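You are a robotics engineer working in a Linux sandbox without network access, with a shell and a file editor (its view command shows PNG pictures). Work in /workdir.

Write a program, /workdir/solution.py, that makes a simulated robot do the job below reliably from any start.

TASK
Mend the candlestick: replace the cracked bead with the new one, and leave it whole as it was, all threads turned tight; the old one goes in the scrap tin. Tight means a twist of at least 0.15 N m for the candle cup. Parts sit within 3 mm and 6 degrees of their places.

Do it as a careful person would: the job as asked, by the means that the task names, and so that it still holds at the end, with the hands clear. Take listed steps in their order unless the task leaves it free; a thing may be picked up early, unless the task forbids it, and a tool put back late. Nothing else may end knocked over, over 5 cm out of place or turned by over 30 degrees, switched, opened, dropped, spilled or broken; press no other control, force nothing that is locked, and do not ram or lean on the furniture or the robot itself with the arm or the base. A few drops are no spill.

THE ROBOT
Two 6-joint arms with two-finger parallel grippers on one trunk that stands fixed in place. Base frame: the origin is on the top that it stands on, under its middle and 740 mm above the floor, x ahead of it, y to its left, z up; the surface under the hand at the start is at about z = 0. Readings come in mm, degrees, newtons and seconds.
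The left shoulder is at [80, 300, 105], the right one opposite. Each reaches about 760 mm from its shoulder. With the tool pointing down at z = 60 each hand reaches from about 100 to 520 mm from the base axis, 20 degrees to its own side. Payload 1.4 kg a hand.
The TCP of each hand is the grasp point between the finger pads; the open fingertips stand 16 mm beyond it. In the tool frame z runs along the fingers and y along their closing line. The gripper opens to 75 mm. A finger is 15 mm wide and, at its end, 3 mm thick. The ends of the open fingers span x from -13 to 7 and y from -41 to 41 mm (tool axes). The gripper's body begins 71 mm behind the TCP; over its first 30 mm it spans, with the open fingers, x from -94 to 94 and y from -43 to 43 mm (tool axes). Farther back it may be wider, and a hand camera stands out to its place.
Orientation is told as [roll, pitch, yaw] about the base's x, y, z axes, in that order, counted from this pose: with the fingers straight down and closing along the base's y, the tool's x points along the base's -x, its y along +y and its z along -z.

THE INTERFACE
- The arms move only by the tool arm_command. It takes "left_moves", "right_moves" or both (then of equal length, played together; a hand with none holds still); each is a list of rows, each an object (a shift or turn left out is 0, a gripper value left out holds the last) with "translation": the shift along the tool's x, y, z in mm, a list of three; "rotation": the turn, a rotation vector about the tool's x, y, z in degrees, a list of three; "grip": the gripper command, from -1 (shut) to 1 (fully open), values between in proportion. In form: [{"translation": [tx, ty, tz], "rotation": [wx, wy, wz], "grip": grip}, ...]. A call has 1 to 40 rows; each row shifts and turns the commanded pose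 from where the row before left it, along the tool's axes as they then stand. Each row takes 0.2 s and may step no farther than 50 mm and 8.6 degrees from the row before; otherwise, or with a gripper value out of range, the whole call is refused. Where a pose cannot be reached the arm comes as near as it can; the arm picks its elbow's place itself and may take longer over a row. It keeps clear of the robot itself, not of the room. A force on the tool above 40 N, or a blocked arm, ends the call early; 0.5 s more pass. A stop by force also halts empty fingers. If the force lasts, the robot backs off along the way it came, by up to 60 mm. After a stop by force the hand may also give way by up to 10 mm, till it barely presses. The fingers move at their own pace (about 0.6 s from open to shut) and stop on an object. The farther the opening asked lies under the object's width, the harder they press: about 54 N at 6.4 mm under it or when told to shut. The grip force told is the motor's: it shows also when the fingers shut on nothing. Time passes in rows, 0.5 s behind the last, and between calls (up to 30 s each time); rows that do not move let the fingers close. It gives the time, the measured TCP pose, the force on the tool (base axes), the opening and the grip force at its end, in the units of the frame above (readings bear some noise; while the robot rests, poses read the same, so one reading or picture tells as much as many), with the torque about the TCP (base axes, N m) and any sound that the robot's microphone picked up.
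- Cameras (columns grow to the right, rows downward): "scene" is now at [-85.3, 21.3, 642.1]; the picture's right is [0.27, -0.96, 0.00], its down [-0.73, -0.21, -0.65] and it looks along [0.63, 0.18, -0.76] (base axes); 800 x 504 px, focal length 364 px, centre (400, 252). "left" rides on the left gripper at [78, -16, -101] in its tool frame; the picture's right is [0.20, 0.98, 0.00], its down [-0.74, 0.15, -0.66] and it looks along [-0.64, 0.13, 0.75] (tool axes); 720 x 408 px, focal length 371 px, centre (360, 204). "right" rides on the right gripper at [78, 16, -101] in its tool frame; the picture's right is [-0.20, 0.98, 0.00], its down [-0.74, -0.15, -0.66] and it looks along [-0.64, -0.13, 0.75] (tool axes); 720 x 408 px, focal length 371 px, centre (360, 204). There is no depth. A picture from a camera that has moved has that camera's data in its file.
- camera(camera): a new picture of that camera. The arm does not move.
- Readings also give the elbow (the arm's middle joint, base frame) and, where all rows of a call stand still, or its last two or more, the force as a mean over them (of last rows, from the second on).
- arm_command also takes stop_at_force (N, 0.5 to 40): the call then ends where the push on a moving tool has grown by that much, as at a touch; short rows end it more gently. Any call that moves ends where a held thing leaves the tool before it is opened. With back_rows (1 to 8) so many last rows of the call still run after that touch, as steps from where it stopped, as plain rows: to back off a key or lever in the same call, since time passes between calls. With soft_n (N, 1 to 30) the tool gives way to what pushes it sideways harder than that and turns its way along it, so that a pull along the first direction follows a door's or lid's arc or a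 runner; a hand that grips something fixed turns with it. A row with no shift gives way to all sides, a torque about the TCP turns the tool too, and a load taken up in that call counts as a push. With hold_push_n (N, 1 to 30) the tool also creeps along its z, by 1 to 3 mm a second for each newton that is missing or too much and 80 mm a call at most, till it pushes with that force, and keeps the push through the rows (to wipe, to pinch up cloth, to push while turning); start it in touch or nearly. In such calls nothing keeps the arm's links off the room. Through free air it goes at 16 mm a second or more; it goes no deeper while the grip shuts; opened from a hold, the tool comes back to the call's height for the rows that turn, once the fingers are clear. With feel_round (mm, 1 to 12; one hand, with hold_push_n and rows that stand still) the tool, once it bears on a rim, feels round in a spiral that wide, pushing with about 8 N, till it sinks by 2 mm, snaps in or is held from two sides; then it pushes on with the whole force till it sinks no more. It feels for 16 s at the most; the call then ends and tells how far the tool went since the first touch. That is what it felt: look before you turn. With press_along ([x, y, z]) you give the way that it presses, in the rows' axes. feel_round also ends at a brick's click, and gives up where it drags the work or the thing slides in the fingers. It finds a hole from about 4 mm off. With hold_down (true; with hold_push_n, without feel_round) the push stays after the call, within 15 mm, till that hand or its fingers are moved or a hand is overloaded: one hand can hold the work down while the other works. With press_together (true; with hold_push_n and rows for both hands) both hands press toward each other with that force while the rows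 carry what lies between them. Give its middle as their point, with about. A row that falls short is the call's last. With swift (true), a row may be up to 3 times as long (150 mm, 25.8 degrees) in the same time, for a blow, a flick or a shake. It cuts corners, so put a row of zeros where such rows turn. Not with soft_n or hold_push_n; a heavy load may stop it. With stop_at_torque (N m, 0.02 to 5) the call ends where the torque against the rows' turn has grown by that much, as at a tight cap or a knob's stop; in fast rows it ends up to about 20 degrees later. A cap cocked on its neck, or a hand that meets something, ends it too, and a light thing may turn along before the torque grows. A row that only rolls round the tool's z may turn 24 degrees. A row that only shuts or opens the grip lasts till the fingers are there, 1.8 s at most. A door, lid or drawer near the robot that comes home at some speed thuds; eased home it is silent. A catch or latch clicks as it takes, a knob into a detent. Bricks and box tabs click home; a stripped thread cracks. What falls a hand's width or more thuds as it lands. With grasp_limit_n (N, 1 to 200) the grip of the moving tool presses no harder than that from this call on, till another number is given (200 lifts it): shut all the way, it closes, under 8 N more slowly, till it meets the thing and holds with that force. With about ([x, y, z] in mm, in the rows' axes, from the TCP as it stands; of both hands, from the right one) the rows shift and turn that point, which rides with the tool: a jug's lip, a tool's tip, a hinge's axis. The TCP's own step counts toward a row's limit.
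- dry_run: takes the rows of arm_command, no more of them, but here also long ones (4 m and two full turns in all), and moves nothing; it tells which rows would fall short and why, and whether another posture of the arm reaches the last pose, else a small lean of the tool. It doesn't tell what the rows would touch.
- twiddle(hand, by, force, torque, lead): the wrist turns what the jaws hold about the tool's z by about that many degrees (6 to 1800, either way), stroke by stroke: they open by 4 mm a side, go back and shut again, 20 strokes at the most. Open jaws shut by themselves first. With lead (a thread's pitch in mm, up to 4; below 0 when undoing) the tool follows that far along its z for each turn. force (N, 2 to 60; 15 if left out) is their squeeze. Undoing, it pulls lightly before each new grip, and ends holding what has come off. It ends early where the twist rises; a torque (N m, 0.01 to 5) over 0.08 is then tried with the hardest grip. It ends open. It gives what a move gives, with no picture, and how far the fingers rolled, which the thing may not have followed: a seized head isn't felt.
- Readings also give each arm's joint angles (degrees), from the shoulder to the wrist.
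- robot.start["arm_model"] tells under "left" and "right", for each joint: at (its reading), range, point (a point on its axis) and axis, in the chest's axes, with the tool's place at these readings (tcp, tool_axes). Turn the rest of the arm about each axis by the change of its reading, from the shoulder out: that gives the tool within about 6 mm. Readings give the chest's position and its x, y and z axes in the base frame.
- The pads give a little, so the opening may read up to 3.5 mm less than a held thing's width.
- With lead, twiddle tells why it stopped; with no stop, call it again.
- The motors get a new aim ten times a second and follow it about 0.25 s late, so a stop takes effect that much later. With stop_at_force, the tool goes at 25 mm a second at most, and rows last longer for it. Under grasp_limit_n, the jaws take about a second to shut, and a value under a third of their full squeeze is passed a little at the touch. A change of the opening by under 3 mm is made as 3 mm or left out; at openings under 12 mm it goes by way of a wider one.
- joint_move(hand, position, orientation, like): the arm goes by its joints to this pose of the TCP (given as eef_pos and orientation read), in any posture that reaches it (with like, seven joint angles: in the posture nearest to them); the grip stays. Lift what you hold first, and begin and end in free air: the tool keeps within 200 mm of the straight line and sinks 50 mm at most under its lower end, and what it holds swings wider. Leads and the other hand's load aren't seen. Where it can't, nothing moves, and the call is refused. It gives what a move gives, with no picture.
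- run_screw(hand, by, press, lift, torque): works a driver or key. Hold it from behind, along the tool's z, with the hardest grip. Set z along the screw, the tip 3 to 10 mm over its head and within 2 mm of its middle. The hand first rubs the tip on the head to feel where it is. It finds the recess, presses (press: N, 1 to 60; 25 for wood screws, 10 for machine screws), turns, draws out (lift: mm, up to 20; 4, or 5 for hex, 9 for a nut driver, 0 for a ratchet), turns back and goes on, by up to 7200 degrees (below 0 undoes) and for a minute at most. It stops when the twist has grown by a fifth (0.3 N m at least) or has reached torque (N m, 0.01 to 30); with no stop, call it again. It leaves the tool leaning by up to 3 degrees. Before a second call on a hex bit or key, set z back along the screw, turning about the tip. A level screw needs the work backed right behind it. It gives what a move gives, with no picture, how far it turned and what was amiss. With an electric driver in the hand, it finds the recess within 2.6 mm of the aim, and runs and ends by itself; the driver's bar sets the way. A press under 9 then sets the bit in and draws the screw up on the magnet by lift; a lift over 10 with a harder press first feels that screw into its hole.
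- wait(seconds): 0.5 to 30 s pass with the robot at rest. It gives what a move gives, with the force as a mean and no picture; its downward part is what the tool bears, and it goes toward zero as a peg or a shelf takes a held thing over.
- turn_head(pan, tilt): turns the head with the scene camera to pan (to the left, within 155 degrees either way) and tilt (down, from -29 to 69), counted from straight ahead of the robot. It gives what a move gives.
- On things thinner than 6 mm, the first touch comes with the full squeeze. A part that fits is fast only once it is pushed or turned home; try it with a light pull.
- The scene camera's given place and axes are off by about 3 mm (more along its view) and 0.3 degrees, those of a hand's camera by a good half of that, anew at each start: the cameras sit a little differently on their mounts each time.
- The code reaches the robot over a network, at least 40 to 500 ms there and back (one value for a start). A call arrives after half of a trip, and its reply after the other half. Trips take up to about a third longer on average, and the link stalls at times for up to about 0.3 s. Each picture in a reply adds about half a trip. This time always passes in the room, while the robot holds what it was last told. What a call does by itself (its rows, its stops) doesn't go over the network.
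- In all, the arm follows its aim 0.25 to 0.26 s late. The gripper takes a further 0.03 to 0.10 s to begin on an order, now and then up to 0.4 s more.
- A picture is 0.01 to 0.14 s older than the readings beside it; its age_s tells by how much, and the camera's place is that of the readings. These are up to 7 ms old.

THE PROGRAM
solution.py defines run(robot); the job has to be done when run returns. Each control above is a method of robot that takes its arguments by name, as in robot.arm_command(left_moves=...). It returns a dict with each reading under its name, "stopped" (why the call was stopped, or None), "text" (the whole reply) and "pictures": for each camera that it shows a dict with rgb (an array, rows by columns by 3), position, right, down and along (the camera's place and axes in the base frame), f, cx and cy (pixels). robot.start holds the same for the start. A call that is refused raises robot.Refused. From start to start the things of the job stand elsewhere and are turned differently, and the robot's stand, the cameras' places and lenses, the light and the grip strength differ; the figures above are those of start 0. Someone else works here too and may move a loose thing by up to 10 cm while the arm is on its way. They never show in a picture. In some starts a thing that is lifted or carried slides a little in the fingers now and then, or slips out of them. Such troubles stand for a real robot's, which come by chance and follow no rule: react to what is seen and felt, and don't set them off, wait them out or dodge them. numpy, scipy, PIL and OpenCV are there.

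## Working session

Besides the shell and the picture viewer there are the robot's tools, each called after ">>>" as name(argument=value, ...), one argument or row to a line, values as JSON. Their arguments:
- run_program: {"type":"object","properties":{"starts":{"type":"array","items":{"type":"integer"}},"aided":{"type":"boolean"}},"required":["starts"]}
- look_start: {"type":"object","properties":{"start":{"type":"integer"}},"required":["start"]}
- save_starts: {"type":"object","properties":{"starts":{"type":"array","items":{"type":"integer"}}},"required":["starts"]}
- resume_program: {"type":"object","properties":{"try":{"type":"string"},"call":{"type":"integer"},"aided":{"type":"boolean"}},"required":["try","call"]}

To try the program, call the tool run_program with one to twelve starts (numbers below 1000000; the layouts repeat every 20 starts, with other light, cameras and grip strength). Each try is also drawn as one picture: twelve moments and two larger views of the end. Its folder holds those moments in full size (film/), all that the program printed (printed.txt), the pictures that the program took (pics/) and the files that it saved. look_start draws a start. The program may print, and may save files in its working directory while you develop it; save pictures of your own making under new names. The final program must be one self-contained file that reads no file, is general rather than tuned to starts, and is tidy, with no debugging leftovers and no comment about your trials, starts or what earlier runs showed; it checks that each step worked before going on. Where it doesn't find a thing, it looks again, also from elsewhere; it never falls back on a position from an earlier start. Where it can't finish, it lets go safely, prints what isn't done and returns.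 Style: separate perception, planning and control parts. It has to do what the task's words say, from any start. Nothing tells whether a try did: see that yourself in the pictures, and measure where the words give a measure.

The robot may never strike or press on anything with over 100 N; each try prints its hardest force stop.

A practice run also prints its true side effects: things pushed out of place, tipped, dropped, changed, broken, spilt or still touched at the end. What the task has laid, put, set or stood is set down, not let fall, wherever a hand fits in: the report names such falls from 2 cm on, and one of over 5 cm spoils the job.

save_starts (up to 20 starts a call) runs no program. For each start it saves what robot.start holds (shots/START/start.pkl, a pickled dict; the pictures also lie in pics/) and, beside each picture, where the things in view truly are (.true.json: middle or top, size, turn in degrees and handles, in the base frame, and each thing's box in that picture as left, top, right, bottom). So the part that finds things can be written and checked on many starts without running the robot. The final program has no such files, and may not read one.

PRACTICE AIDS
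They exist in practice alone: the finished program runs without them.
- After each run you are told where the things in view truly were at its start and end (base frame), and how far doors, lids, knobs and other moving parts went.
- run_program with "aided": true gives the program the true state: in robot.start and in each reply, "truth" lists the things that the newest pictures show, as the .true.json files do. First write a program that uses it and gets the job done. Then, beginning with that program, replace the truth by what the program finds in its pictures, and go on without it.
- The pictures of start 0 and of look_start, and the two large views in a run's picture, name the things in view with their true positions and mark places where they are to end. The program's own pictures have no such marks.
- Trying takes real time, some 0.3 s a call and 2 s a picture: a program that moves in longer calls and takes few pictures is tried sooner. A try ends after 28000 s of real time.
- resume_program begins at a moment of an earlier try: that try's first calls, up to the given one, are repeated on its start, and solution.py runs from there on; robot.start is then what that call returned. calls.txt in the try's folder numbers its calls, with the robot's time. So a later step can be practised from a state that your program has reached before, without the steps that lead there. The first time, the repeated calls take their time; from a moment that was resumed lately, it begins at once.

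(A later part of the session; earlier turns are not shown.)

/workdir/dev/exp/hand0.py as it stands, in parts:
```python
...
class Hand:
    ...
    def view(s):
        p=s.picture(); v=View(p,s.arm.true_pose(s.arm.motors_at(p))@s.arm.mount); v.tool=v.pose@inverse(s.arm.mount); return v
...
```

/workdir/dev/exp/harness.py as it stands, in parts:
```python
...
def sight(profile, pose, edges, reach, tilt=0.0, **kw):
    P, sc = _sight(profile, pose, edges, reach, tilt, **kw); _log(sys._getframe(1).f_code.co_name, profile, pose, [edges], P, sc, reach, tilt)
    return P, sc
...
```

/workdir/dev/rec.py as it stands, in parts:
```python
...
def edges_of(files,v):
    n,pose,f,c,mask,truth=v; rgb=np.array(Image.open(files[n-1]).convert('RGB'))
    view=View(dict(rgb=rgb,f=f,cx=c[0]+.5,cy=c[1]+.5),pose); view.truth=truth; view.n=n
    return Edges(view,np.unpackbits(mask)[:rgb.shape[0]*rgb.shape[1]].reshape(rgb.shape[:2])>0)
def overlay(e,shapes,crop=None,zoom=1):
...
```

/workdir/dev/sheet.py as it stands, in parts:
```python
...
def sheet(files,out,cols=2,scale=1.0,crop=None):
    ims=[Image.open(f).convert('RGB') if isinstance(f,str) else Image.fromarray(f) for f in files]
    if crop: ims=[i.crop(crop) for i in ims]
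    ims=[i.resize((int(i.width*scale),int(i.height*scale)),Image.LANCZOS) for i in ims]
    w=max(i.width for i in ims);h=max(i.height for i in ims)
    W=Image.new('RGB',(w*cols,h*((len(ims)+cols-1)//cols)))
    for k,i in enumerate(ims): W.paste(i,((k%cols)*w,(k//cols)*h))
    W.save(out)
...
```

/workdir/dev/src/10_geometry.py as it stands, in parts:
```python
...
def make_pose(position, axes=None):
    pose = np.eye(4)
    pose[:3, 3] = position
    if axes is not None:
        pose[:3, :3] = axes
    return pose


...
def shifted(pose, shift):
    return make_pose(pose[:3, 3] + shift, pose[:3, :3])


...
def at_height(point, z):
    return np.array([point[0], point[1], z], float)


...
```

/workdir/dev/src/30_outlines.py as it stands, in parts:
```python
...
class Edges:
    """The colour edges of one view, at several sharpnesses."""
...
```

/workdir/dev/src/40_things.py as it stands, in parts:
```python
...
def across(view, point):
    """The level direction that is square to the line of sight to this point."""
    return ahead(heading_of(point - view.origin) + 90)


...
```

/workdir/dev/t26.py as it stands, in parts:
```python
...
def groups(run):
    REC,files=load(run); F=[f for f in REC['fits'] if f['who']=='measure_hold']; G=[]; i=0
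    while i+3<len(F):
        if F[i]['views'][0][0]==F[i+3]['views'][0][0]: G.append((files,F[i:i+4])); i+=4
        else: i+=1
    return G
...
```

```bash
cd /workdir/dev; cat exp/harness.py rec.py t26.py t29.py lib.py sim.py simall.sh
```

```text
# ---- development harness
import pickle, time, sys, traceback, functools
np.set_printoptions(suppress=True, linewidth=220, precision=1)
REC = {'fits': [], 'states': {}, 'views': []}
RESUME = None
#RESUME#
PARTS = {p.name: p for p in AS_FOUND + [NEW_BEAD]}
TRUE = {'lower collar': 'silver collar', 'upper collar': 'silver collar', 'baluster': 'silver baluster', 'red bead': 'jasper bead'}
class Spy:
    def __init__(s, robot): s.r = robot; s.start = robot.start; s.Refused = robot.Refused; s.n = 0; s.pics = 0; s.t = 0; s.seen = {}
    def __getattr__(s, name):
        def call(**kw):
            r = getattr(s.r, name)(**kw); s.n += 1; s.t = r.get('time', s.t)
            if r.get('stopped') or r.get('sound'): print('   !!', s.n, s.t, r.get('stopped'), r.get('sound'), 'twist', r['left_wrist_torque'][2], 'w', r['left_grip_width'], r['right_grip_width'], 'yaw', r['left_orientation'][2])
            if 'out of reach' in r.get('text', ''): print('   !! REACH', s.n, r['text'][:900], [len(v) for v in kw.values() if isinstance(v, list)])
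            for t in r.get('truth') or []:
                if t['name'] == 'candlestick foot':
                    old = s.seen.setdefault('f', t['centre'])
                    if apart(old, t['centre']) > 1.5 or t['tilt'] > 1: print('   >> foot', s.n, old, t['centre'], t['tilt']); s.seen['f'] = t['centre']
            s.truth = r.get('truth') or []
            if name == 'camera':
                s.pics += 1
                for p in r['pictures'].values(): p['n'] = s.pics; p['truth'] = r.get('truth') or []
                for t in r.get('truth') or []:
                    if 'centre' in t and t['name'] in ('scrap tin', 'black bead pad', 'candlestick leaflet'):
                        old = s.seen.setdefault(t['name'], t['centre'])
                        if apart(old, t['centre']) > 4: print('   >> MOVED', t['name'], old, t['centre']); s.seen[t['name']] = t['centre']
            return r
        return call
_vi = View.__init__
def _view_init(s, picture, pose=None):
    _vi(s, picture, pose); s.n = picture.get('n'); s.truth = picture.get('truth', [])
    if pose is not None: REC['views'].append((s.n, s.pose, s.focal, s.centre, None, s.truth))
View.__init__ = _view_init
def _log(who, profile, pose, edges, P, sc, reach, tilt):
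    foot = profile[0, 0] > 40
    mid = apply(P, [0, 0, (85 if foot else profile[-1, 1] / 2)])
    ts = [t for e in edges for t in e.view.truth if 'centre' in t and foot == ('foot' in t['name']) and t['name'] not in ('black bead pad', 'scrap tin')]
    t = min(ts, key=lambda t: np.linalg.norm(mid - t['centre'])) if ts else None
    d = inverse(pose) @ P
    print(f"   {who} #{[e.view.n for e in edges]} {sc:.2f} at {P[:3,3]} d {P[:3,3]-pose[:3,3]} turn {to_rotvec(d[:3,:3])[:2] if tilt else ''}", t and f"| {t['name']} err {mid - t['centre']} t{t.get('tilt')} y{t.get('yaw')}")
    REC['fits'].append(dict(who=who, profile=profile, guess=pose, pose=P, score=sc, truth=t, reach=reach, tilt=tilt,
        arms=[(a.pose, a.opening, a.held and a.held.name, a.hold) for a in MENDER.arms], threaded=[p.name for p in MENDER.layout.threaded],
        views=[(e.view.n, e.view.pose, e.view.focal, e.view.centre, np.packbits(e.hidden), e.view.truth) for e in edges]))
_fit, _sight = fit_outline, sight
def fit_outline(profile, pose, edges, reach, tilt=0.0, **kw):
    P, sc = _fit(profile, pose, edges, reach, tilt, **kw); who = sys._getframe(1).f_code.co_name
    if 'finest' not in kw and who != 'sight': _log(who, profile, pose, edges, P, sc, reach, tilt)
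    return P, sc
def sight(profile, pose, edges, reach, tilt=0.0, **kw):
    P, sc = _sight(profile, pose, edges, reach, tilt, **kw); _log(sys._getframe(1).f_code.co_name, profile, pose, [edges], P, sc, reach, tilt)
    return P, sc
def _plain(x):
    if isinstance(x, Part): return ('PART', x.name)
    if isinstance(x, list): return [_plain(v) for v in x]
    if isinstance(x, dict): return {_plain(k): _plain(v) for k, v in x.items()}
    return copy.deepcopy(x)
def _rich(x):
    if isinstance(x, tuple) and x[:1] == ('PART',): return PARTS[x[1]]
    if isinstance(x, list): return [_rich(v) for v in x]
    if isinstance(x, dict): return {_rich(k): _rich(v) for k, v in x.items()}
    return x
def _holders(M):
    c = M.scout.calibration
    return dict(M=M, S=M.scout, lay=M.layout, T=M.layout.tabletop, L=M.left, R=M.right, KL=M.left.model, KR=M.right.model, scene=c.scene, C=c)
def _snapshot(M):
    ok = (np.ndarray, bool, int, float, type(None), Part, np.floating, np.bool_)
    def good(v): return isinstance(v, ok) or (isinstance(v, list) and all(map(good, v))) or (isinstance(v, dict) and all(isinstance(k, (Part, str)) for k in v) and all(map(good, v.values())))
    return {n: {k: _plain(v) for k, v in vars(o).items() if good(v) and k not in ('rgb', 'points', 'reply')} for n, o in _holders(M).items()}
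def _trace(cls, names):
    for n in names:
        def wrap(f, n=n):
            @functools.wraps(f)
            def g(s, *a, **k):
                if n == 'next_step': REC['states'][SPY.n] = _snapshot(s); return f(s, *a, **k)
                print(f"[{SPY.n} {SPY.t:.0f}s] {n}", *[getattr(x, 'name', None) or getattr(x, 'side', '') for x in a], *[x.held.name for x in a if getattr(x, 'held', None)], flush=True); n0 = SPY.n
                r = f(s, *a, **k)
                if n == '_feel_for_hole': print('   passes', SPY.n - n0 - 1, (a[0].pose - a[1])[:3, 3])
                if n == '_close_on': print('   width', a[0].opening - 2 * a[1].radius)
                if n == 'measure_hold':
                    ts = [t for t in SPY.truth if 'centre' in t]; foot = [t for t in ts if 'foot' in t['name']]; h = max([t for t in ts if t['name'] == TRUE.get(a[0].held.name, a[0].held.name)], key=lambda t: t['centre'][2], default=None)
                    print('   offset', r, foot and h and ('true', np.subtract(h['centre'], foot[0]['centre'])[:2], h['foot_top_z'][0], h['tilt']), 'hold', apply(a[0].hold, a[0].held.grip_height * UP))
                if n == 'calibrate': c = s.calibration; print('  ', c.errors, c.leaflet[:3, 3])
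                return r
            return g
        if hasattr(cls, n): setattr(cls, n, wrap(getattr(cls, n)))
_trace(Mender, [n for n in vars(Mender) if callable(getattr(Mender, n)) and n[0] != '_'] + ['_feel_for_hole', '_hold_foot', '_close_on'])
_trace(Scout, ['calibrate', 'survey', '_search_stick', '_search_new_bead', 'find_part', 'measure_hold'])
def run(robot):
    global SPY, MENDER; SPY = Spy(robot); t0 = time.process_time()
    try:
        if RESUME:
            old = pickle.load(open(f'/workdir/runs/{RESUME[0]}/log.pkl', 'rb')); SPY.start = {**old['start'], **{k: v for k, v in robot.start.items() if k != 'pictures'}}; SPY.n = RESUME[1]
            REC['start'] = old['start']; MENDER = M = Mender(SPY)
            M.scout.calibration = Calibration({a.side: a.model for a in M.arms}, SPY.start['pictures']['scene'])
            for n, o in _holders(M).items(): vars(o).update(_rich(old['states'][RESUME[1]][n]))
            (RESUME[2] if len(RESUME) > 2 else Mender.carry_on)(M)
        else:
            REC['start'] = {k: v for k, v in robot.start.items()}; MENDER = Mender(SPY); MENDER.mend()
    except Exception: print(traceback.format_exc()[-900:])
    print('END', SPY.n, SPY.t, SPY.pics, 'cpu', round(time.process_time() - t0)); pickle.dump(REC, open('log.pkl', 'wb'))
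from lib import *
from sheet import sheet
from PIL import Image
def load(run):
    d=f'../runs/{run}'; REC=pickle.load(open(d+'/log.pkl','rb'))
    files=sorted([f for f in glob.glob(d+'/pics/*.png') if not os.path.basename(f).startswith('000_')],key=lambda f:int(os.path.basename(f).split('_')[0]))
    return REC,files
def edges_of(files,v):
    n,pose,f,c,mask,truth=v; rgb=np.array(Image.open(files[n-1]).convert('RGB'))
    view=View(dict(rgb=rgb,f=f,cx=c[0]+.5,cy=c[1]+.5),pose); view.truth=truth; view.n=n
    return Edges(view,np.unpackbits(mask)[:rgb.shape[0]*rgb.shape[1]].reshape(rgb.shape[:2])>0)
def overlay(e,shapes,crop=None,zoom=1):
    im=e.view.rgb.copy(); im[e.hidden]=(im[e.hidden]*0.8+[0,0,40]).astype(np.uint8)
    im=cv2.resize(im,None,fx=zoom,fy=zoom,interpolation=cv2.INTER_CUBIC)
    for prof,P,col in shapes:
        pts,_=outline(prof,apply(inverse(P),e.view.origin),2.0)
        for p in (e.view.project(apply(P,pts))+.5)*zoom-.5:
            if np.abs(p).max()<5000: cv2.circle(im,tuple(int(round(x)) for x in p),0 if zoom<2 else 1,col,-1)
    if crop:
        c,w,h=crop; x,y=(e.view.project(c)*zoom).astype(int); im=cv2.copyMakeBorder(im,999,999,999,999,cv2.BORDER_CONSTANT)[y+999-h*zoom//2:y+999+h*zoom//2,x+999-w*zoom//2:x+999+w*zoom//2].copy()
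    cv2.putText(im,str(e.view.n),(3,14),0,.5,(255,255,0)); return im
from rec import *
def groups(run):
    REC,files=load(run); F=[f for f in REC['fits'] if f['who']=='measure_hold']; G=[]; i=0
    while i+3<len(F):
        if F[i]['views'][0][0]==F[i+3]['views'][0][0]: G.append((files,F[i:i+4])); i+=4
        else: i+=1
    return G
if __name__=='__main__':
    ims=[]
    for arg in sys.argv[1:]:
        run,n=arg.split(':')
        for files,(a,b,c,d) in groups(run):
            if a['views'][0][0]==int(n):
                for s,p in((a,d),(b,c)):
                    e=edges_of(files,s['views'][0]); ims.append(overlay(e,[(s['profile'],s['pose'],(0,255,255)),(p['profile'],p['pose'],(255,255,0))],(s['pose'][:3,3]+[0,0,110 if s is a else 165],200,380),2))
    sheet(ims,'/tmp/a.png',8,.6)
from t26 import *
ims=[]
for run,ns in (('031_start2',range(50,82)),('031_start12',[67])):
    for files,(a,b,c,d) in groups(run):
        if a['views'][0][0] in ns and 'bead' not in a['arms'][0][2]:
            for s in(a,b):
                e=edges_of(files,s['views'][0]); e.hidden[:]=False; ims.append(overlay(e,[],(a['pose'][:3,3]+[0,0,182],*( (90,76) if s is a else (150,127))),5 if s is a else 3))
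sheet(ims[:6]+ims[-2:],'/tmp/a.png',4,1)
import glob,os
_d=os.path.dirname(os.path.abspath(__file__))
exec(compile(''.join(open(f).read() for f in sorted(glob.glob(_d+'/src/*.py'))),'solution_src','exec'))
import pickle,time,sys
np.set_printoptions(suppress=True,linewidth=200,precision=2)
"""Offline planner test: a kinematic robot, with perception replaced by the layout's truth."""
from t8 import *
import traceback
class Fake:
    class Refused(Exception): pass
    def __init__(s,seed):
        s.start=dict(pickle.load(open(f'../shots/{seed%20}/start.pkl','rb'))); s.r=dict(s.start,stopped=None,text=''); s.calls=0; s.rows=0; s.pics=0
        s.P={k:read_tool_pose(s.start,k) for k in('left','right')}; s.M=None; s.turn=0
    def arm_command(s,left_moves=None,right_moves=None,**kw):
        k='left' if left_moves else 'right'; s.calls+=1; r=dict(s.r,stopped=None); h0=heading_of(s.P[k][:3,2])
        for row in left_moves or right_moves:
            s.rows+=1; s.P[k]=s.P[k]@make_pose(row.get('translation',[0,0,0]),from_rotvec(row.get('rotation',[0,0,0])))
            if 'grip' in row: r[k+'_grip_width']=(row['grip']+1)*37.5+(10 if 'grasp_limit_n' in kw else 0)
        if 'stop_at_torque' in kw:
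            s.turn+=abs(h0-heading_of(s.P[k][:3,2]))
            if s.turn>1460: r['stopped']='torque'
        r[k+'_eef_pos']=s.P[k][:3,3]; r[k+'_orientation']=Rotation.from_matrix(s.P[k][:3,:3]@FINGERS_DOWN).as_euler('xyz',degrees=True); s.r=r; return r
def world(seed,moves=None):
    d=LAY[seed%20]; R=Fake(seed); M=Mender(R); S=M.scout; lay=M.layout; t=d['candlestick leaflet']
    lay.leaflet=make_pose(t['centre'],rot(2,t['yaw']+90)@rot(1,30)@np.array([[0,0,1],[-1,0,0],[0,-1,0.]]))
    T=lay.tabletop; T.bare[:]=(T.points[...,1]<(535 if seed%20==9 else 605))&(T.points[...,0]<640)&(T.points[...,0]>-50)
    g=lambda n,z=0: at_height(d[n]['centre'],z)+(moves or {}).get(n,0)
    lay.loose[NEW_BEAD]=make_pose(g('black bead pad',8)); lay.stick,lay.tin,lay.pad=g('candlestick foot'),g('scrap tin'),g('black bead pad')
    def look(): R.pics+=1
    for a in S.arms:
        a.look=look; a.friction=a.FRICTION=np.full(6,1e-3); a.BACKLASH=np.zeros(6); a._give=lambda m:np.zeros(6)
        a.move(S.plan[a].swing(a.goal_pose,S.plan[a].high_pose(35)))
    S.edges=lambda *v:None
    def locate_part(part): n=len(S._look_at(part.middle(lay.loose[part]),260,(32,44,22,56),[part])); R.few+=n<2
    R.few=0; S.locate_part=locate_part; S.locate_tin=lambda:None; S.measure_hold=lambda a,w:np.zeros(3); S._scene_view=lambda:None; M._feel_for_hole=lambda a,p:None
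    return R,M
fit_outline=lambda prof,pose,*a,**k:(pose,.6); sight=fit_outline; sits_on_rod=shows_tin=lambda *a:True
import lib
for n in('fit_outline','sight','sits_on_rod','shows_tin'): setattr(lib,n,globals()[n])
def chart(lay,s):
    im=np.full((260,380,3),255,np.uint8); px=lambda p:(int((650-p[1])/2.5),int((600-p[0])/2.5))
    for x,y,r,t in lay.posts(['table']): cv2.circle(im,px((x,y)),int(r/2.5),(0,0,0),1)
    cv2.line(im,*[px(apply(lay.leaflet,[x,150,0])) for x in(-210,210)],(255,0,0),2)
    for k,p in enumerate(list(lay.loose.values())[1:]): cv2.putText(im,str(k),px(p[:3,3]+[-10,10,0]),0,.4,(0,0,255))
    cv2.putText(im,str(s),(3,15),0,.5,(0,0,0)); cv2.rectangle(im,(0,0),(379,259),(0,0,0)); return im
def one(seed,moves=None):
    R,M=world(seed,moves); t0=time.time(); notes=[]; slow=[]
    for a,p in M.plan.items():
        def wrap(p=p,f=p.route,w=p.watch_pose,st=p.stroke):
            def route(g,o):
                t=time.time(); r=f(g,o); slow.append((round(time.time()-t,1),len(r or []),(round(min(p.gaps([g],o)[0],99)),sys._getframe(2).f_code.co_name))); return r
            def watch(o):
                r=w(o)
                notes.append(None if r is None else round(heading_of(r[:3,2])-heading_of(o[0][:3,2])))
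                return r
            def stroke():
                r=st(); notes.append(r and ('stroke',round(r[1]-r[0]))); return r
            p.route,p.watch_pose,p.stroke=route,watch,stroke
        wrap()
    try:
        M.scout.locate_stick(); n=0
        while not M.done:
            M.next_step(); n+=1; assert n<60
            if M.scrapped and not hasattr(M,'im'): M.im=chart(M.layout,seed); cv2.imwrite(f'/tmp/lay{seed}.png',M.im)
        res='ok'
    except Trouble as e: res=f'FAIL {e} threaded {len(M.layout.threaded)} '+' '.join(f.name for f in traceback.extract_tb(e.__traceback__)[2:4])
    print(seed,M.layout.stick[:2],res,R.calls,R.rows,R.pics,'few',R.few,notes,'slowest',max(slow or [0]),'legs',max([s[1] for s in slow]+[0]),'gap',min([s[2] for s in slow]+[(99,'')]),round(time.time()-t0),flush=True)
if __name__=='__main__':
    for s in map(int,sys.argv[1:]): one(s)
(OMP_NUM_THREADS=1 python sim.py 0 1 2 3 4 5 6 7 8 9 > /tmp/s1 2>&1 &  OMP_NUM_THREADS=1 python sim.py 10 11 12 13 14 15 16 17 18 19 > /tmp/s2 2>&1; wait); cat /tmp/s1 /tmp/s2
```

View /tmp/a.png

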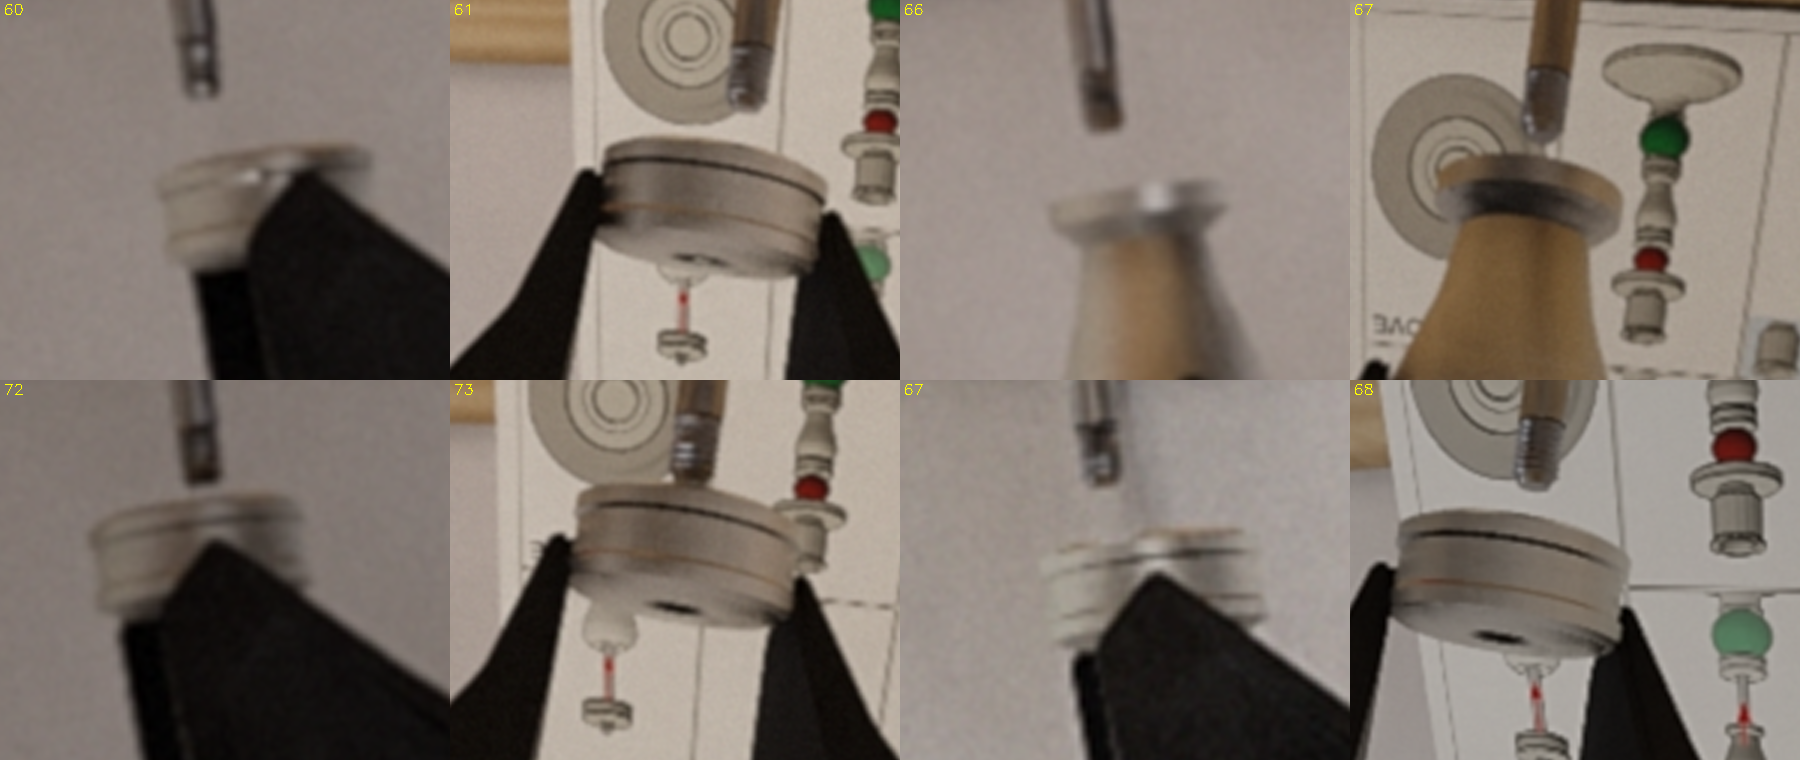

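```bash
cd /workdir; ls runs | tail -20; cat runs/031_start2/printed.txt | cut -c1-230 | tail -120
```

```text
022_start17
023_start17
024_start17
025_start17
026_start0
026_start1
026_start2
026_start3
027_start2
027_start3
028_start3
029_start3
030_start12
030_start2
030_start3
030_start5
031_start12
031_start2
031_start3
031_start5
   locate_part #[49] 0.43 at [346.5 548.1  -5.3] d [ 3.5  2.1 -2.2] turn  | new bead err [-15.5  -1.9  -5.3] t0 y-87.0
   locate_part #[50] 0.53 at [343.  542.3  -1. ] d [-0.  -3.8  2.2] turn  | new bead err [-19.   -7.7  -1. ] t0 y-87.0
   confirm_part #[51] 0.35 at [344.  547.4  -3.1] d [-0.2  0.3  0.8] turn  | new bead err [-18.   -2.6  -3.1] t0 y-87.0
[265 599s] _close_on left new bead 
   width -1.3999999999999986
[267 603s] thread_on left new bead
[270 620s] measure_hold left right new bead
   measure_hold #[52] 0.47 at [164.6 152.7   3.3] d [-17.   -2.9   2.3] turn  | candlestick foot err [-21.4   8.7   3.3] t0 y-58.0
   measure_hold #[53] 0.09 at [172.6 152.    6.2] d [ 8.  -0.7  2.8] turn  | candlestick foot err [-13.4   8.    6.2] t0 y-58.0
   measure_hold #[53] 0.35 at [182.6 156.5 180.4] d [1.2 0.  1.6] turn  | new bead err [-10.4  -3.6   1.4] t3 y152.0
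   measure_hold #[52] 0.40 at [180.1 161.8 180.7] d [5.4 4.6 3.1] turn  | new bead err [-13.    1.7   1.6] t3 y152.0
   offset [  9.7  16.2 177.3] ('true', array([ 7., 16.]), 177.0, 3) hold [ 4.2 -0.3 -3.3]
[273 623s] measure_hold left right new bead
   measure_hold #[54] 0.47 at [178.  138.   11.2] d [  5.4 -14.    5. ] turn  | candlestick foot err [-8.  -6.  11.2] t0 y-58.0
   measure_hold #[55] 0.19 at [173.3 137.6   8.7] d [-4.7 -0.4 -2.5] turn  | candlestick foot err [-12.7  -6.4   8.7] t0 y-58.0
   measure_hold #[55] 0.25 at [172.  152.7 185.8] d [-0.7 -0.   1.3] turn  | new bead err [-11.9   7.6   5.8] t2 y153.0
   measure_hold #[54] 0.30 at [170.1 147.5 183.3] d [-6.6 -5.6 -5. ] turn  | new bead err [-13.8   2.4   3.3] t2 y153.0
   offset [ -0.6   1.1 172.2] ('true', array([-2.,  1.]), 179.0, 2) hold [-1.8  0.9  9.8]
[276 625s] _feel_for_hole left  new bead
   passes 0 [-2.3  4.4 -6.9]
   >> foot 278 [186.0, 144.0, 85.0] [187.0, 142.0, 85.0] 0
   confirm_stick #[56] 0.29 at [168.6 139.    2.7] d [-4.8  1.4 -6. ] turn  | candlestick foot err [-18.4  -3.    2.7] t0 y-60.0
[281 638s] take_from_table lower collar
   locate_part #[57] 0.57 at [508.8 490.2  -3.9] d [-6.4 -4.   3.8] turn  | silver collar err [-22.2  -4.8  -3.9] t0 y59.0
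   locate_part #[58] 0.53 at [510.  493.   -5.9] d [-5.3 -1.2  1.8] turn  | silver collar err [-21.   -2.   -5.9] t0 y59.0
   confirm_part #[59] 0.48 at [511.6 492.3  -5.9] d [ 0.4 -0.7  0.5] turn  | silver collar err [-19.4  -2.7  -5.9] t0 y59.0
[293 668s] _close_on left lower collar 
   width -1.1000000000000014
[295 672s] thread_on left lower collar
[299 688s] measure_hold left right lower collar
   measure_hold #[60] 0.33 at [173.4 134.3   2.2] d [ 4.9 -4.7 -0.5] turn  | candlestick foot err [-13.6  -7.7   2.2] t0 y-60.0
   measure_hold #[61] 0.22 at [175.8 140.6   2.2] d [2.3 6.2 0. ] turn  | candlestick foot err [-11.2  -1.4   2.2] t0 y-60.0
   measure_hold #[61] 0.22 at [169.2 140.7 182.5] d [0.3 0.8 1.6] turn  | silver collar err [-10.8  -0.3   3.5] t2 y9.0
   measure_hold #[60] 0.16 at [172.8 133.5 181.3] d [ 5.9 -1.  -1.2] turn  | silver collar err [-7.3 -7.6  2.3] t2 y9.0
   offset [ -0.8  -1.8 179.1] ('true', array([-7., -1.]), 178.0, 2) hold [-4.   1.6 12.4]
[306 694s] _feel_for_hole left  lower collar
   >> foot 323 [187.0, 142.0, 85.0] [183.0, 145.0, 88.0] 3
   passes 16 [-4.1  4.4 -6. ]
   >> foot 324 [183.0, 145.0, 88.0] [187.0, 142.0, 85.0] 0
   confirm_stick #[62] 0.38 at [173.8 140.4   1.2] d [-1.9 -0.2 -1. ] turn  | candlestick foot err [-13.2  -1.6   1.2] t0 y-60.0
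[327 729s] take_from_table baluster
   locate_part #[63] 0.42 at [361.2 266.6  -7. ] d [ 3.4  2.8 -4. ] turn  | silver baluster err [-13.8   1.6  -7. ] t0 y-48.0
   locate_part #[64] 0.46 at [358.7 263.2  -3.7] d [ 1.  -0.7 -0.7] turn  | silver baluster err [-16.3  -1.8  -3.7] t0 y-48.0
   confirm_part #[65] 0.38 at [357.  264.2  -2.7] d [ 0.   0.1 -0.4] turn  | silver baluster err [-18.   -0.8  -2.7] t0 y-48.0
[341 761s] _close_on left baluster 
   width -2.1999999999999993
[343 765s] thread_on left baluster
[347 778s] measure_hold left right baluster
   measure_hold #[66] 0.37 at [175.6 146.6  -3. ] d [ 1.8  6.2 -4.2] turn  | candlestick foot err [-11.4   4.6  -3. ] t0 y-60.0
   measure_hold #[67] 0.11 at [174.2 141.1   2.8] d [-1.4 -5.5  5.8] turn  | candlestick foot err [-12.8  -0.9   2.8] t0 y-60.0
   measure_hold #[67] 0.36 at [173.8 141.2 180.1] d [ 0.1  0.3 -0.1] turn  | silver baluster err [-10.3  -1.8   2.1] t0 y-66.0
   measure_hold #[66] 0.23 at [175.1 146.7 179.3] d [-0.1  0.   5. ] turn  | silver baluster err [-9.   3.7  1.3] t0 y-66.0
   offset [ -0.5   0.2 182.3] ('true', array([-3.,  1.]), 178.0, 0) hold [-2.9  0.3  5.1]
[353 785s] _feel_for_hole left  baluster
   passes 1 [ 0.2 -0.4 -9.1]
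   confirm_stick #[68] 0.37 at [179.8 137.8  -1.2] d [ 5.6 -3.3 -4. ] turn  | candlestick foot err [-7.2 -4.2 -1.2] t0 y-60.0
[359 797s] take_from_table upper collar
   locate_part #[69] 0.55 at [397.9 562.2  -0.4] d [-4.2 -6.2  4. ] turn  | silver collar err [-20.1  -6.8  -0.4] t0 y-2.0
   locate_part #[70] 0.54 at [399.3 566.5  -3.5] d [-2.8 -2.   0.8] turn  | silver collar err [-18.7  -2.5  -3.5] t0 y-2.0
   confirm_part #[71] 0.49 at [399.2 566.2  -3. ] d [ 0.2 -0.2  0.2] turn  | silver collar err [-18.8  -2.8  -3. ] t0 y-2.0
[371 826s] _close_on left upper collar 
   width -1.3999999999999986
[373 830s] thread_on left upper collar
[377 846s] measure_hold left right upper collar
   measure_hold #[72] 0.40 at [174.7 140.8   1. ] d [-5.1  3.   2.2] turn  | candlestick foot err [-12.3  -1.2   1. ] t0 y-60.0
   measure_hold #[73] 0.17 at [174.6 140.4   2.5] d [-0.1 -0.3  1.5] turn  | candlestick foot err [-12.4  -1.6   2.5] t0 y-60.0
   measure_hold #[73] 0.20 at [178.9 140.4 175.5] d [ 0.4  1.4 -0.3] turn  | silver collar err [-10.1  -1.6   2.5] t2 y-64.0
   measure_hold #[72] 0.14 at [180.9 140.3 174.5] d [ 1.8 -0.4  0.5] turn  | silver collar err [-8.1 -1.7  1.5] t2 y-64.0
   offset [  6.2  -0.6 173.5] ('true', array([2., 0.]), 172.0, 2) hold [-1.2  1.7 10.7]
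[380 848s] measure_hold left right upper collar
   measure_hold #[74] 0.40 at [174.6 140.4   1.3] d [ 0.   0.  -1.2] turn  | candlestick foot err [-12.4  -1.6   1.3] t0 y-60.0
   measure_hold #[75] 0.19 at [174.4 140.    4.4] d [-0.1 -0.5  3.2] turn  | candlestick foot err [-12.6  -2.    4.4] t0 y-60.0
   measure_hold #[75] 0.21 at [174.4 141.  176.4] d [-0.  -0.1 -2.6] turn  | silver collar err [-7.6 -2.   0.4] t2 y-64.0
   measure_hold #[74] 0.16 at [175.4 141.4 177.4] d [ 0.8 -0.2  4.1] turn  | silver collar err [-6.6 -1.7  1.4] t2 y-64.0
   offset [  0.8   0.8 176.1] ('true', array([-5.,  1.]), 175.0, 2) hold [-2.9  1.7 10.3]
[383 852s] _feel_for_hole left  upper collar
Trouble: the upper collar did not find the rod.
[404 882s] recover
   locate_stick #[76] 0.36 at [172.7 145.7  -0.9] d [-1.7  5.8 -0.9] turn  | candlestick foot err [-14.3   3.7  -0.9] t0 y-60.0
[409 901s] thread_on left upper collar
[412 909s] measure_hold left right upper collar
   measure_hold #[77] 0.39 at [175.  139.9   1.2] d [ 2.3 -5.8  2.2] turn  | candlestick foot err [-12.   -2.1   1.2] t0 y-60.0
   measure_hold #[78] 0.20 at [174.9 139.8   1.2] d [-0.1 -0.2  0. ] turn  | candlestick foot err [-12.1  -2.2   1.2] t0 y-60.0
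   measure_hold #[78] 0.27 at [172.4 145.9 175. ] d [-0.2 -0.6 -3.9] turn  | silver collar err [-7.6 -3.1  1. ] t2 y-65.0
   measure_hold #[77] 0.15 at [169.8 146.5 175.6] d [-2.6  0.5  0.6] turn  | silver collar err [-10.2  -2.5   1.6] t2 y-65.0
   offset [ -5.1   6.9 174.3] ('true', array([-7.,  7.]), 173.0, 2) hold [ 1.2  0.7 10.8]
[415 912s] measure_hold left right upper collar
   measure_hold #[79] 0.40 at [175.1 139.7   1.2] d [ 0.2 -0.   0. ] turn  | candlestick foot err [-11.9  -2.3   1.2] t0 y-60.0
   measure_hold #[80] 0.18 at [175.1 139.9   2.2] d [0.  0.2 1. ] turn  | candlestick foot err [-11.9  -2.1   2.2] t0 y-60.0
   measure_hold #[80] 0.21 at [176.  140.2 180.2] d [0.1 0.3 1.3] turn  | silver collar err [-9.  -1.9  2.2] t2 y-65.0
   measure_hold #[79] 0.13 at [179.  139.4 179.1] d [ 3.1 -0.6 -0.1] turn  | silver collar err [-6.  -2.7  1.1] t2 y-65.0
   offset [  3.9  -0.6 177.8] ('true', array([-2.,  0.]), 177.0, 2) hold [-1.8  1.4 12.2]
[418 915s] measure_hold left right upper collar
   measure_hold #[81] 0.39 at [174.8 139.2   1.6] d [-0.3 -0.7 -0.6] turn  | candlestick foot err [-12.2  -2.8   1.6] t0 y-60.0
   measure_hold #[82] 0.18 at [175.  139.8   5.8] d [0.2 0.6 4.2] turn  | candlestick foot err [-12.   -2.2   5.8] t0 y-60.0
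   measure_hold #[82] 0.29 at [175.4 139.2 180. ] d [ 0.   0.1 -1.2] turn  | silver collar err [-6.6 -2.7  1. ] t2 y-65.0
   measure_hold #[81] 0.15 at [175.6 138.5 180.2] d [ 0.4 -0.1  4.4] turn  | silver collar err [-6.4 -3.4  1.2] t2 y-65.0
   offset [  0.8  -0.7 178.6] ('true', array([-5.,  0.]), 178.0, 2) hold [-4.3  1.6 10.2]
[421 918s] _feel_for_hole left  upper collar
Trouble: the upper collar did not find the rod.
[442 949s] recover
   locate_stick #[83] 0.36 at [173.  145.6  -0.9] d [-2.   5.8 -0.9] turn  | candlestick foot err [-14.    3.6  -0.9] t0 y-60.0
[447 968s] thread_on left upper collar
[450 976s] measure_hold left right upper collar
   measure_hold #[84] 0.40 at [175.6 139.2   1.6] d [ 2.6 -6.4  2.5] turn  | candlestick foot err [-11.4  -2.8   1.6] t0 y-60.0
   measure_hold #[85] 0.23 at [175.8 139.9   1.1] d [ 0.2  0.6 -0.5] turn  | candlestick foot err [-11.2  -2.1   1.1] t0 y-60.0
   measure_hold #[85] 0.28 at [173.1 146.1 173.1] d [ 0.1  0.3 -4.7] turn  | silver collar err [-6.  -2.9  1.1] t2 y-66.0
   measure_hold #[84] 0.14 at [172.3 145.6 173.8] d [-0.5  0.1  0.2] turn  | silver collar err [-6.7 -3.4  1.8] t2 y-66.0
   offset [ -3.3   6.4 172.3] ('true', array([-8.,  7.]), 171.0, 2) hold [-0.8  1.8 12.9]
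[453 979s] measure_hold left right upper collar
   measure_hold #[86] 0.40 at [175.6 139.6   1.5] d [-0.2 -0.3  0.5] turn  | candlestick foot err [-11.4  -2.4   1.5] t0 y-60.0
   measure_hold #[87] 0.19 at [175.8 140.2   4.7] d [0.2 0.6 3.2] turn  | candlestick foot err [-11.2  -1.8   4.7] t0 y-60.0
   measure_hold #[87] 0.27 at [176.1 139.6 178.5] d [-0.   0.  -0.1] turn  | silver collar err [-5.9 -2.4  1.5] t2 y-66.0
   measure_hold #[86] 0.14 at [176.3 138.9 179.1] d [ 0.4 -0.1  3.7] turn  | silver collar err [-5.7 -3.2  2.1] t2 y-66.0
   offset [  0.7  -0.7 177.5] ('true', array([-5.,  0.]), 177.0, 2) hold [-3.6  1.9 10.6]
[456 982s] _feel_for_hole left  upper collar
Trouble: the upper collar did not find the rod.
[477 1013s] recover
   locate_stick #[88] 0.36 at [173.  145.8  -1.1] d [-2.8  5.6 -1.1] turn  | candlestick foot err [-14.    3.8  -1.1] t0 y-60.0
END 482 1032.3 88 cpu 60
```

```bash
cd /workdir/dev; cat > t30.py <<'E'
from t26 import *
def fingers(view):
    grey=cv2.GaussianBlur(view.rgb.max(axis=2),(0,0),0.8)
    dark=np.uint8(grey<0.3*np.percentile(grey,80))
    return cv2.dilate(cv2.morphologyEx(dark,cv2.MORPH_OPEN,np.ones((5,5))),np.ones((7,7)))>0
TRUE = {'lower collar': 'silver collar', 'upper collar': 'silver collar', 'baluster': 'silver baluster', 'red bead': 'jasper bead'}
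def data(runs):
    for run in runs:
        for files,(a,b,c,d) in groups(run):
            name=a['arms'][0][2]; ts=[t for t in a['views'][0][5] if 'centre' in t]
            foot=[t for t in ts+b['views'][0][5] if 'foot' in t['name']]; h=[t for t in ts+b['views'][0][5] if t['name']==TRUE.get(name,name)]
            if not foot or not h: continue
            h=max(h,key=lambda t:t['centre'][2]); off=np.subtract(h['centre'],foot[0]['centre']); off[2]=h['foot_top_z'][0]
            yield run,name,edges_of(files,a['views'][0]),edges_of(files,b['views'][0]),(a,b,c,d),off,h['tilt'],foot[0]['tilt']
if __name__=='__main__':
  for run,name,side,own,(a,b,c,d),off,tilt,ft in data([os.path.basename(r) for r in sorted(glob.glob('../runs/03[01]*'))]):
    prof=a['profile']; st=make_pose(at_height(a['guess'][:3,3],0))
    ss,s1=sight(prof,st,side,(25,0,8)); ac=across(side.view,ss[:3,3])
    guess=shifted(c['pose'],(ss-b['pose'])[:3,3]); guess[2,3]=ss[2,3]+off[2]; out=[]
    for hid in (None,fingers(side.view)):
        e=Edges(side.view,hid); p,s=sight(c['profile'],guess,e,(14,0,4)); out+=[((p-ss)[:3,3]-off)@ac,s]
    print(run,side.view.n,name.ljust(13),off,tilt,ft,f'rod {s1:.2f}',np.array(out))
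E
python t30.py
```

```text
031_start12 52 new bead      [  3.   5. 181.] 1 0 rod 0.39 [1.21 0.29 1.95 0.41]
031_start12 54 new bead      [  9.   8. 174.] 1 0 rod 0.38 [1.02 0.34 1.93 0.25]
031_start12 56 new bead      [ 25.  31. 169.] 1 0 rod 0.30 [-3.29  0.16 -3.29  0.25]
031_start12 67 lower collar  [ -4.   1. 178.] 1 0 rod 0.30 [-12.76   0.01 -12.48   0.01]
031_start2 52 new bead      [  7.  16. 177.] 3 0 rod 0.47 [-1.76  0.36 -1.76  0.37]
031_start2 54 new bead      [ -2.   1. 179.] 2 0 rod 0.47 [-0.21  0.36  0.66  0.46]
031_start2 60 lower collar  [ -7.  -1. 178.] 2 0 rod 0.33 [-1.76  0.17 -1.77  0.23]
031_start2 66 baluster      [ -3.   1. 178.] 0 0 rod 0.38 [-2.48  0.23 -2.48  0.26]
031_start2 72 upper collar  [  2.   0. 172.] 2 0 rod 0.39 [-4.25  0.14 -1.47  0.29]
031_start2 74 upper collar  [ -5.   1. 175.] 2 0 rod 0.40 [-5.75  0.16 -1.82  0.28]
031_start2 77 upper collar  [ -7.   7. 173.] 2 0 rod 0.36 [-1.47  0.16 -1.32  0.35]
031_start2 79 upper collar  [ -2.   0. 177.] 2 0 rod 0.40 [-5.86  0.13 -2.07  0.29]
031_start2 81 upper collar  [ -5.   0. 178.] 2 0 rod 0.39 [-5.72  0.15 -2.22  0.26]
031_start2 84 upper collar  [ -8.   7. 171.] 2 0 rod 0.36 [-1.46  0.15 -1.32  0.33]
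031_start2 86 upper collar  [ -5.   0. 177.] 2 0 rod 0.39 [-5.62  0.14 -1.98  0.27]
031_start3 58 new bead      [ -1.   3. 179.] 6 0 rod 0.54 [-2.62  0.27 -1.89  0.5 ]
031_start3 61 new bead      [ -3.  -1. 171.] 9 0 rod 0.49 [-0.5   0.31 -0.94  0.57]
031_start3 63 new bead      [ -4.   6. 177.] 8 0 rod 0.54 [-1.44  0.28 -1.73  0.41]
031_start3 65 new bead      [  1.  -1. 175.] 8 0 rod 0.54 [-2.77  0.23 -2.62  0.27]
031_start5 50 new bead      [  6.  10. 179.] 0 0 rod 0.38 [1.21 0.25 1.35 0.33]
031_start5 52 new bead      [ 13.  15. 175.] 0 0 rod 0.42 [1.58 0.25 1.43 0.38]
031_start5 54 new bead      [ 17.  20. 181.] 0 0 rod 0.42 [1.01 0.26 0.87 0.34]
031_start5 64 new bead      [  1.   2. 183.] 2 0 rod 0.46 [-0.2  0.2 -0.2  0.4]
031_start5 66 new bead      [  8.   2. 177.] 2 0 rod 0.46 [-2.69  0.18 -0.65  0.25]
031_start5 68 new bead      [ 21.  11. 177.] 1 0 rod 0.33 [1.91 0.19 1.76 0.31]
```

```bash
cd /workdir/dev; cat > t31.py <<'E'
from t30 import *
def top_of(prof,z=128):
    i=np.argmax(prof[:,1]>z); r=np.interp(z,prof[i-1:i+1,1],prof[i-1:i+1,0]); return np.vstack([(r,z),prof[i:]])
ims=[]
if __name__=='__main__':
  for run,name,side,own,(a,b,c,d),off,tilt,ft in data([os.path.basename(r) for r in sorted(glob.glob('../runs/03[01]*'))]):
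    prof=a['profile']; st=make_pose(at_height(b['pose'][:3,3],0)); out=[]
    for e0,zoom,w in((side,4,(70,70)),(own,2,(140,140))):
        e=Edges(e0.view,fingers(e0.view))
        ss,s1=sight(prof,st,e,(25,0,8)); s2,sc=sight(top_of(prof),ss,e,(3,0,5)); ac=across(e.view,ss[:3,3])
        guess=shifted(c['pose'],s2[:3,3]+off-c['pose'][:3,3]+[3,3,1]); 
        p,s=sight(c['profile'],guess,e,(12,0,6)); o=(p-s2)[:3,3]-off; out+=[s1,sc,(s2-ss)[:3,3]@ac,o@ac,o[2],s]
        ims.append(overlay(e,[(top_of(prof),s2,(0,255,255)),(c['profile'],p,(255,255,0))],(s2[:3,3]+[0,0,178],*w),zoom))
    print(run,side.view.n,name.ljust(13),off,tilt,ft,np.array(out[:6]),np.array(out[6:]))
  sheet(ims[:42],'/tmp/a.png',7,.9)
E
python t31.py
```

```text
031_start12 52 new bead      [  3.   5. 181.] 1 0 [ 0.37  0.42 -0.52  0.66  0.63  0.36] [ 0.12  0.38  0.   -1.49  0.89  0.21]
031_start12 54 new bead      [  9.   8. 174.] 1 0 [ 0.33  0.47 -0.42 -4.2  -2.14  0.35] [ 0.04  0.1   0.1  -2.47  1.11  0.04]
031_start12 56 new bead      [ 25.  31. 169.] 1 0 [ 0.26  0.43 -0.21 -8.43 -3.31  0.29] [ 0.1   0.21  0.    8.88 -3.64  0.14]
031_start12 67 lower collar  [ -4.   1. 178.] 1 0 [ 0.27  0.37 -1.25  0.29  0.51  0.2 ] [0.2  0.43 0.   0.28 0.86 0.32]
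031_start2 52 new bead      [  7.  16. 177.] 3 0 [ 0.15  0.29  0.1   1.11 -0.04  0.44] [0.16 0.35 0.   3.17 0.13 0.2 ]
031_start2 54 new bead      [ -2.   1. 179.] 2 0 [ 0.13  0.3   0.31  1.01 -0.62  0.38] [ 0.18  0.44  0.    1.38 -1.24  0.35]
031_start2 60 lower collar  [ -7.  -1. 178.] 2 0 [ 0.32  0.44 -0.94 -0.97  0.99  0.26] [0.22 0.45 0.1  0.89 1.86 0.31]
031_start2 66 baluster      [ -3.   1. 178.] 0 0 [ 0.35  0.42 -1.25 -1.4   0.62  0.29] [ 0.11  0.4  -0.1  -0.   -0.51  0.35]
031_start2 72 upper collar  [  2.   0. 172.] 2 0 [ 0.39  0.44 -0.83 -0.68  1.25  0.33] [0.18 0.42 0.1  2.73 0.37 0.23]
031_start2 74 upper collar  [ -5.   1. 175.] 2 0 [ 0.38  0.43 -0.62 -1.3   0.62  0.3 ] [0.19 0.45 0.1  3.36 0.37 0.25]
031_start2 77 upper collar  [ -7.   7. 173.] 2 0 [ 0.38  0.42 -0.94 -0.49  0.62  0.33] [0.2  0.39 0.1  2.05 2.   0.26]
031_start2 79 upper collar  [ -2.   0. 177.] 2 0 [ 0.39  0.43 -0.83 -1.11  0.37  0.32] [0.18 0.47 0.   2.61 0.12 0.23]
031_start2 81 upper collar  [ -5.   0. 178.] 2 0 [ 0.38  0.42 -0.83 -1.23  0.25  0.28] [0.18 0.46 0.1  2.85 0.13 0.25]
031_start2 84 upper collar  [ -8.   7. 171.] 2 0 [ 0.39  0.45 -0.73 -0.47  1.12  0.33] [0.23 0.42 0.1  2.04 5.   0.29]
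031_start2 86 upper collar  [ -5.   0. 177.] 2 0 [ 0.39  0.42 -0.83 -1.1   0.25  0.3 ] [ 0.19  0.44  0.    2.73 -2.63  0.26]
031_start3 58 new bead      [ -1.   3. 179.] 6 0 [ 0.53  0.51 -0.31 -0.8   3.98  0.65] [ 0.15  0.41  0.   -1.33  2.74  0.43]
031_start3 61 new bead      [ -3.  -1. 171.] 9 0 [ 0.52  0.5  -0.31 -0.28  5.97  0.67] [ 0.15  0.37 -0.1  -0.86  3.24  0.4 ]
031_start3 63 new bead      [ -4.   6. 177.] 8 0 [ 0.51  0.5  -0.31 -1.17  4.74  0.61] [0.19 0.51 0.   0.05 4.51 0.34]
031_start3 65 new bead      [  1.  -1. 175.] 8 0 [ 0.52  0.51 -0.21 -0.8   4.99  0.67] [ 0.14  0.38  0.   -0.8   4.51  0.41]
031_start5 50 new bead      [  6.  10. 179.] 0 0 [ 0.4   0.44 -0.42 -0.4   1.5   0.58] [ 0.19  0.49 -0.1  -1.86  0.89  0.32]
031_start5 52 new bead      [ 13.  15. 175.] 0 0 [ 0.43  0.47 -0.31 -0.77  1.87  0.55] [ 0.09  0.2   0.1  -6.87 -0.11  0.34]
031_start5 54 new bead      [ 17.  20. 181.] 0 0 [ 0.33  0.36 -0.52 -1.23 -3.88  0.59] [ 0.1   0.28  0.   -6.31 -0.23  0.29]
031_start5 64 new bead      [  1.   2. 183.] 2 0 [ 0.42  0.39 -0.62 -0.38  0.5   0.58] [ 0.18  0.49 -0.1   0.24  2.46  0.21]
031_start5 66 new bead      [  8.   2. 177.] 2 0 [ 0.34  0.46 -0.42 -1.13  2.38  0.61] [ 0.15  0.52  0.   -2.64  6.05  0.23]
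031_start5 68 new bead      [ 21.  11. 177.] 1 0 [ 0.28  0.47 -0.42 -1.13  1.73  0.5 ] [ 0.1   0.27 -0.1  -7.65  3.91  0.18]
```

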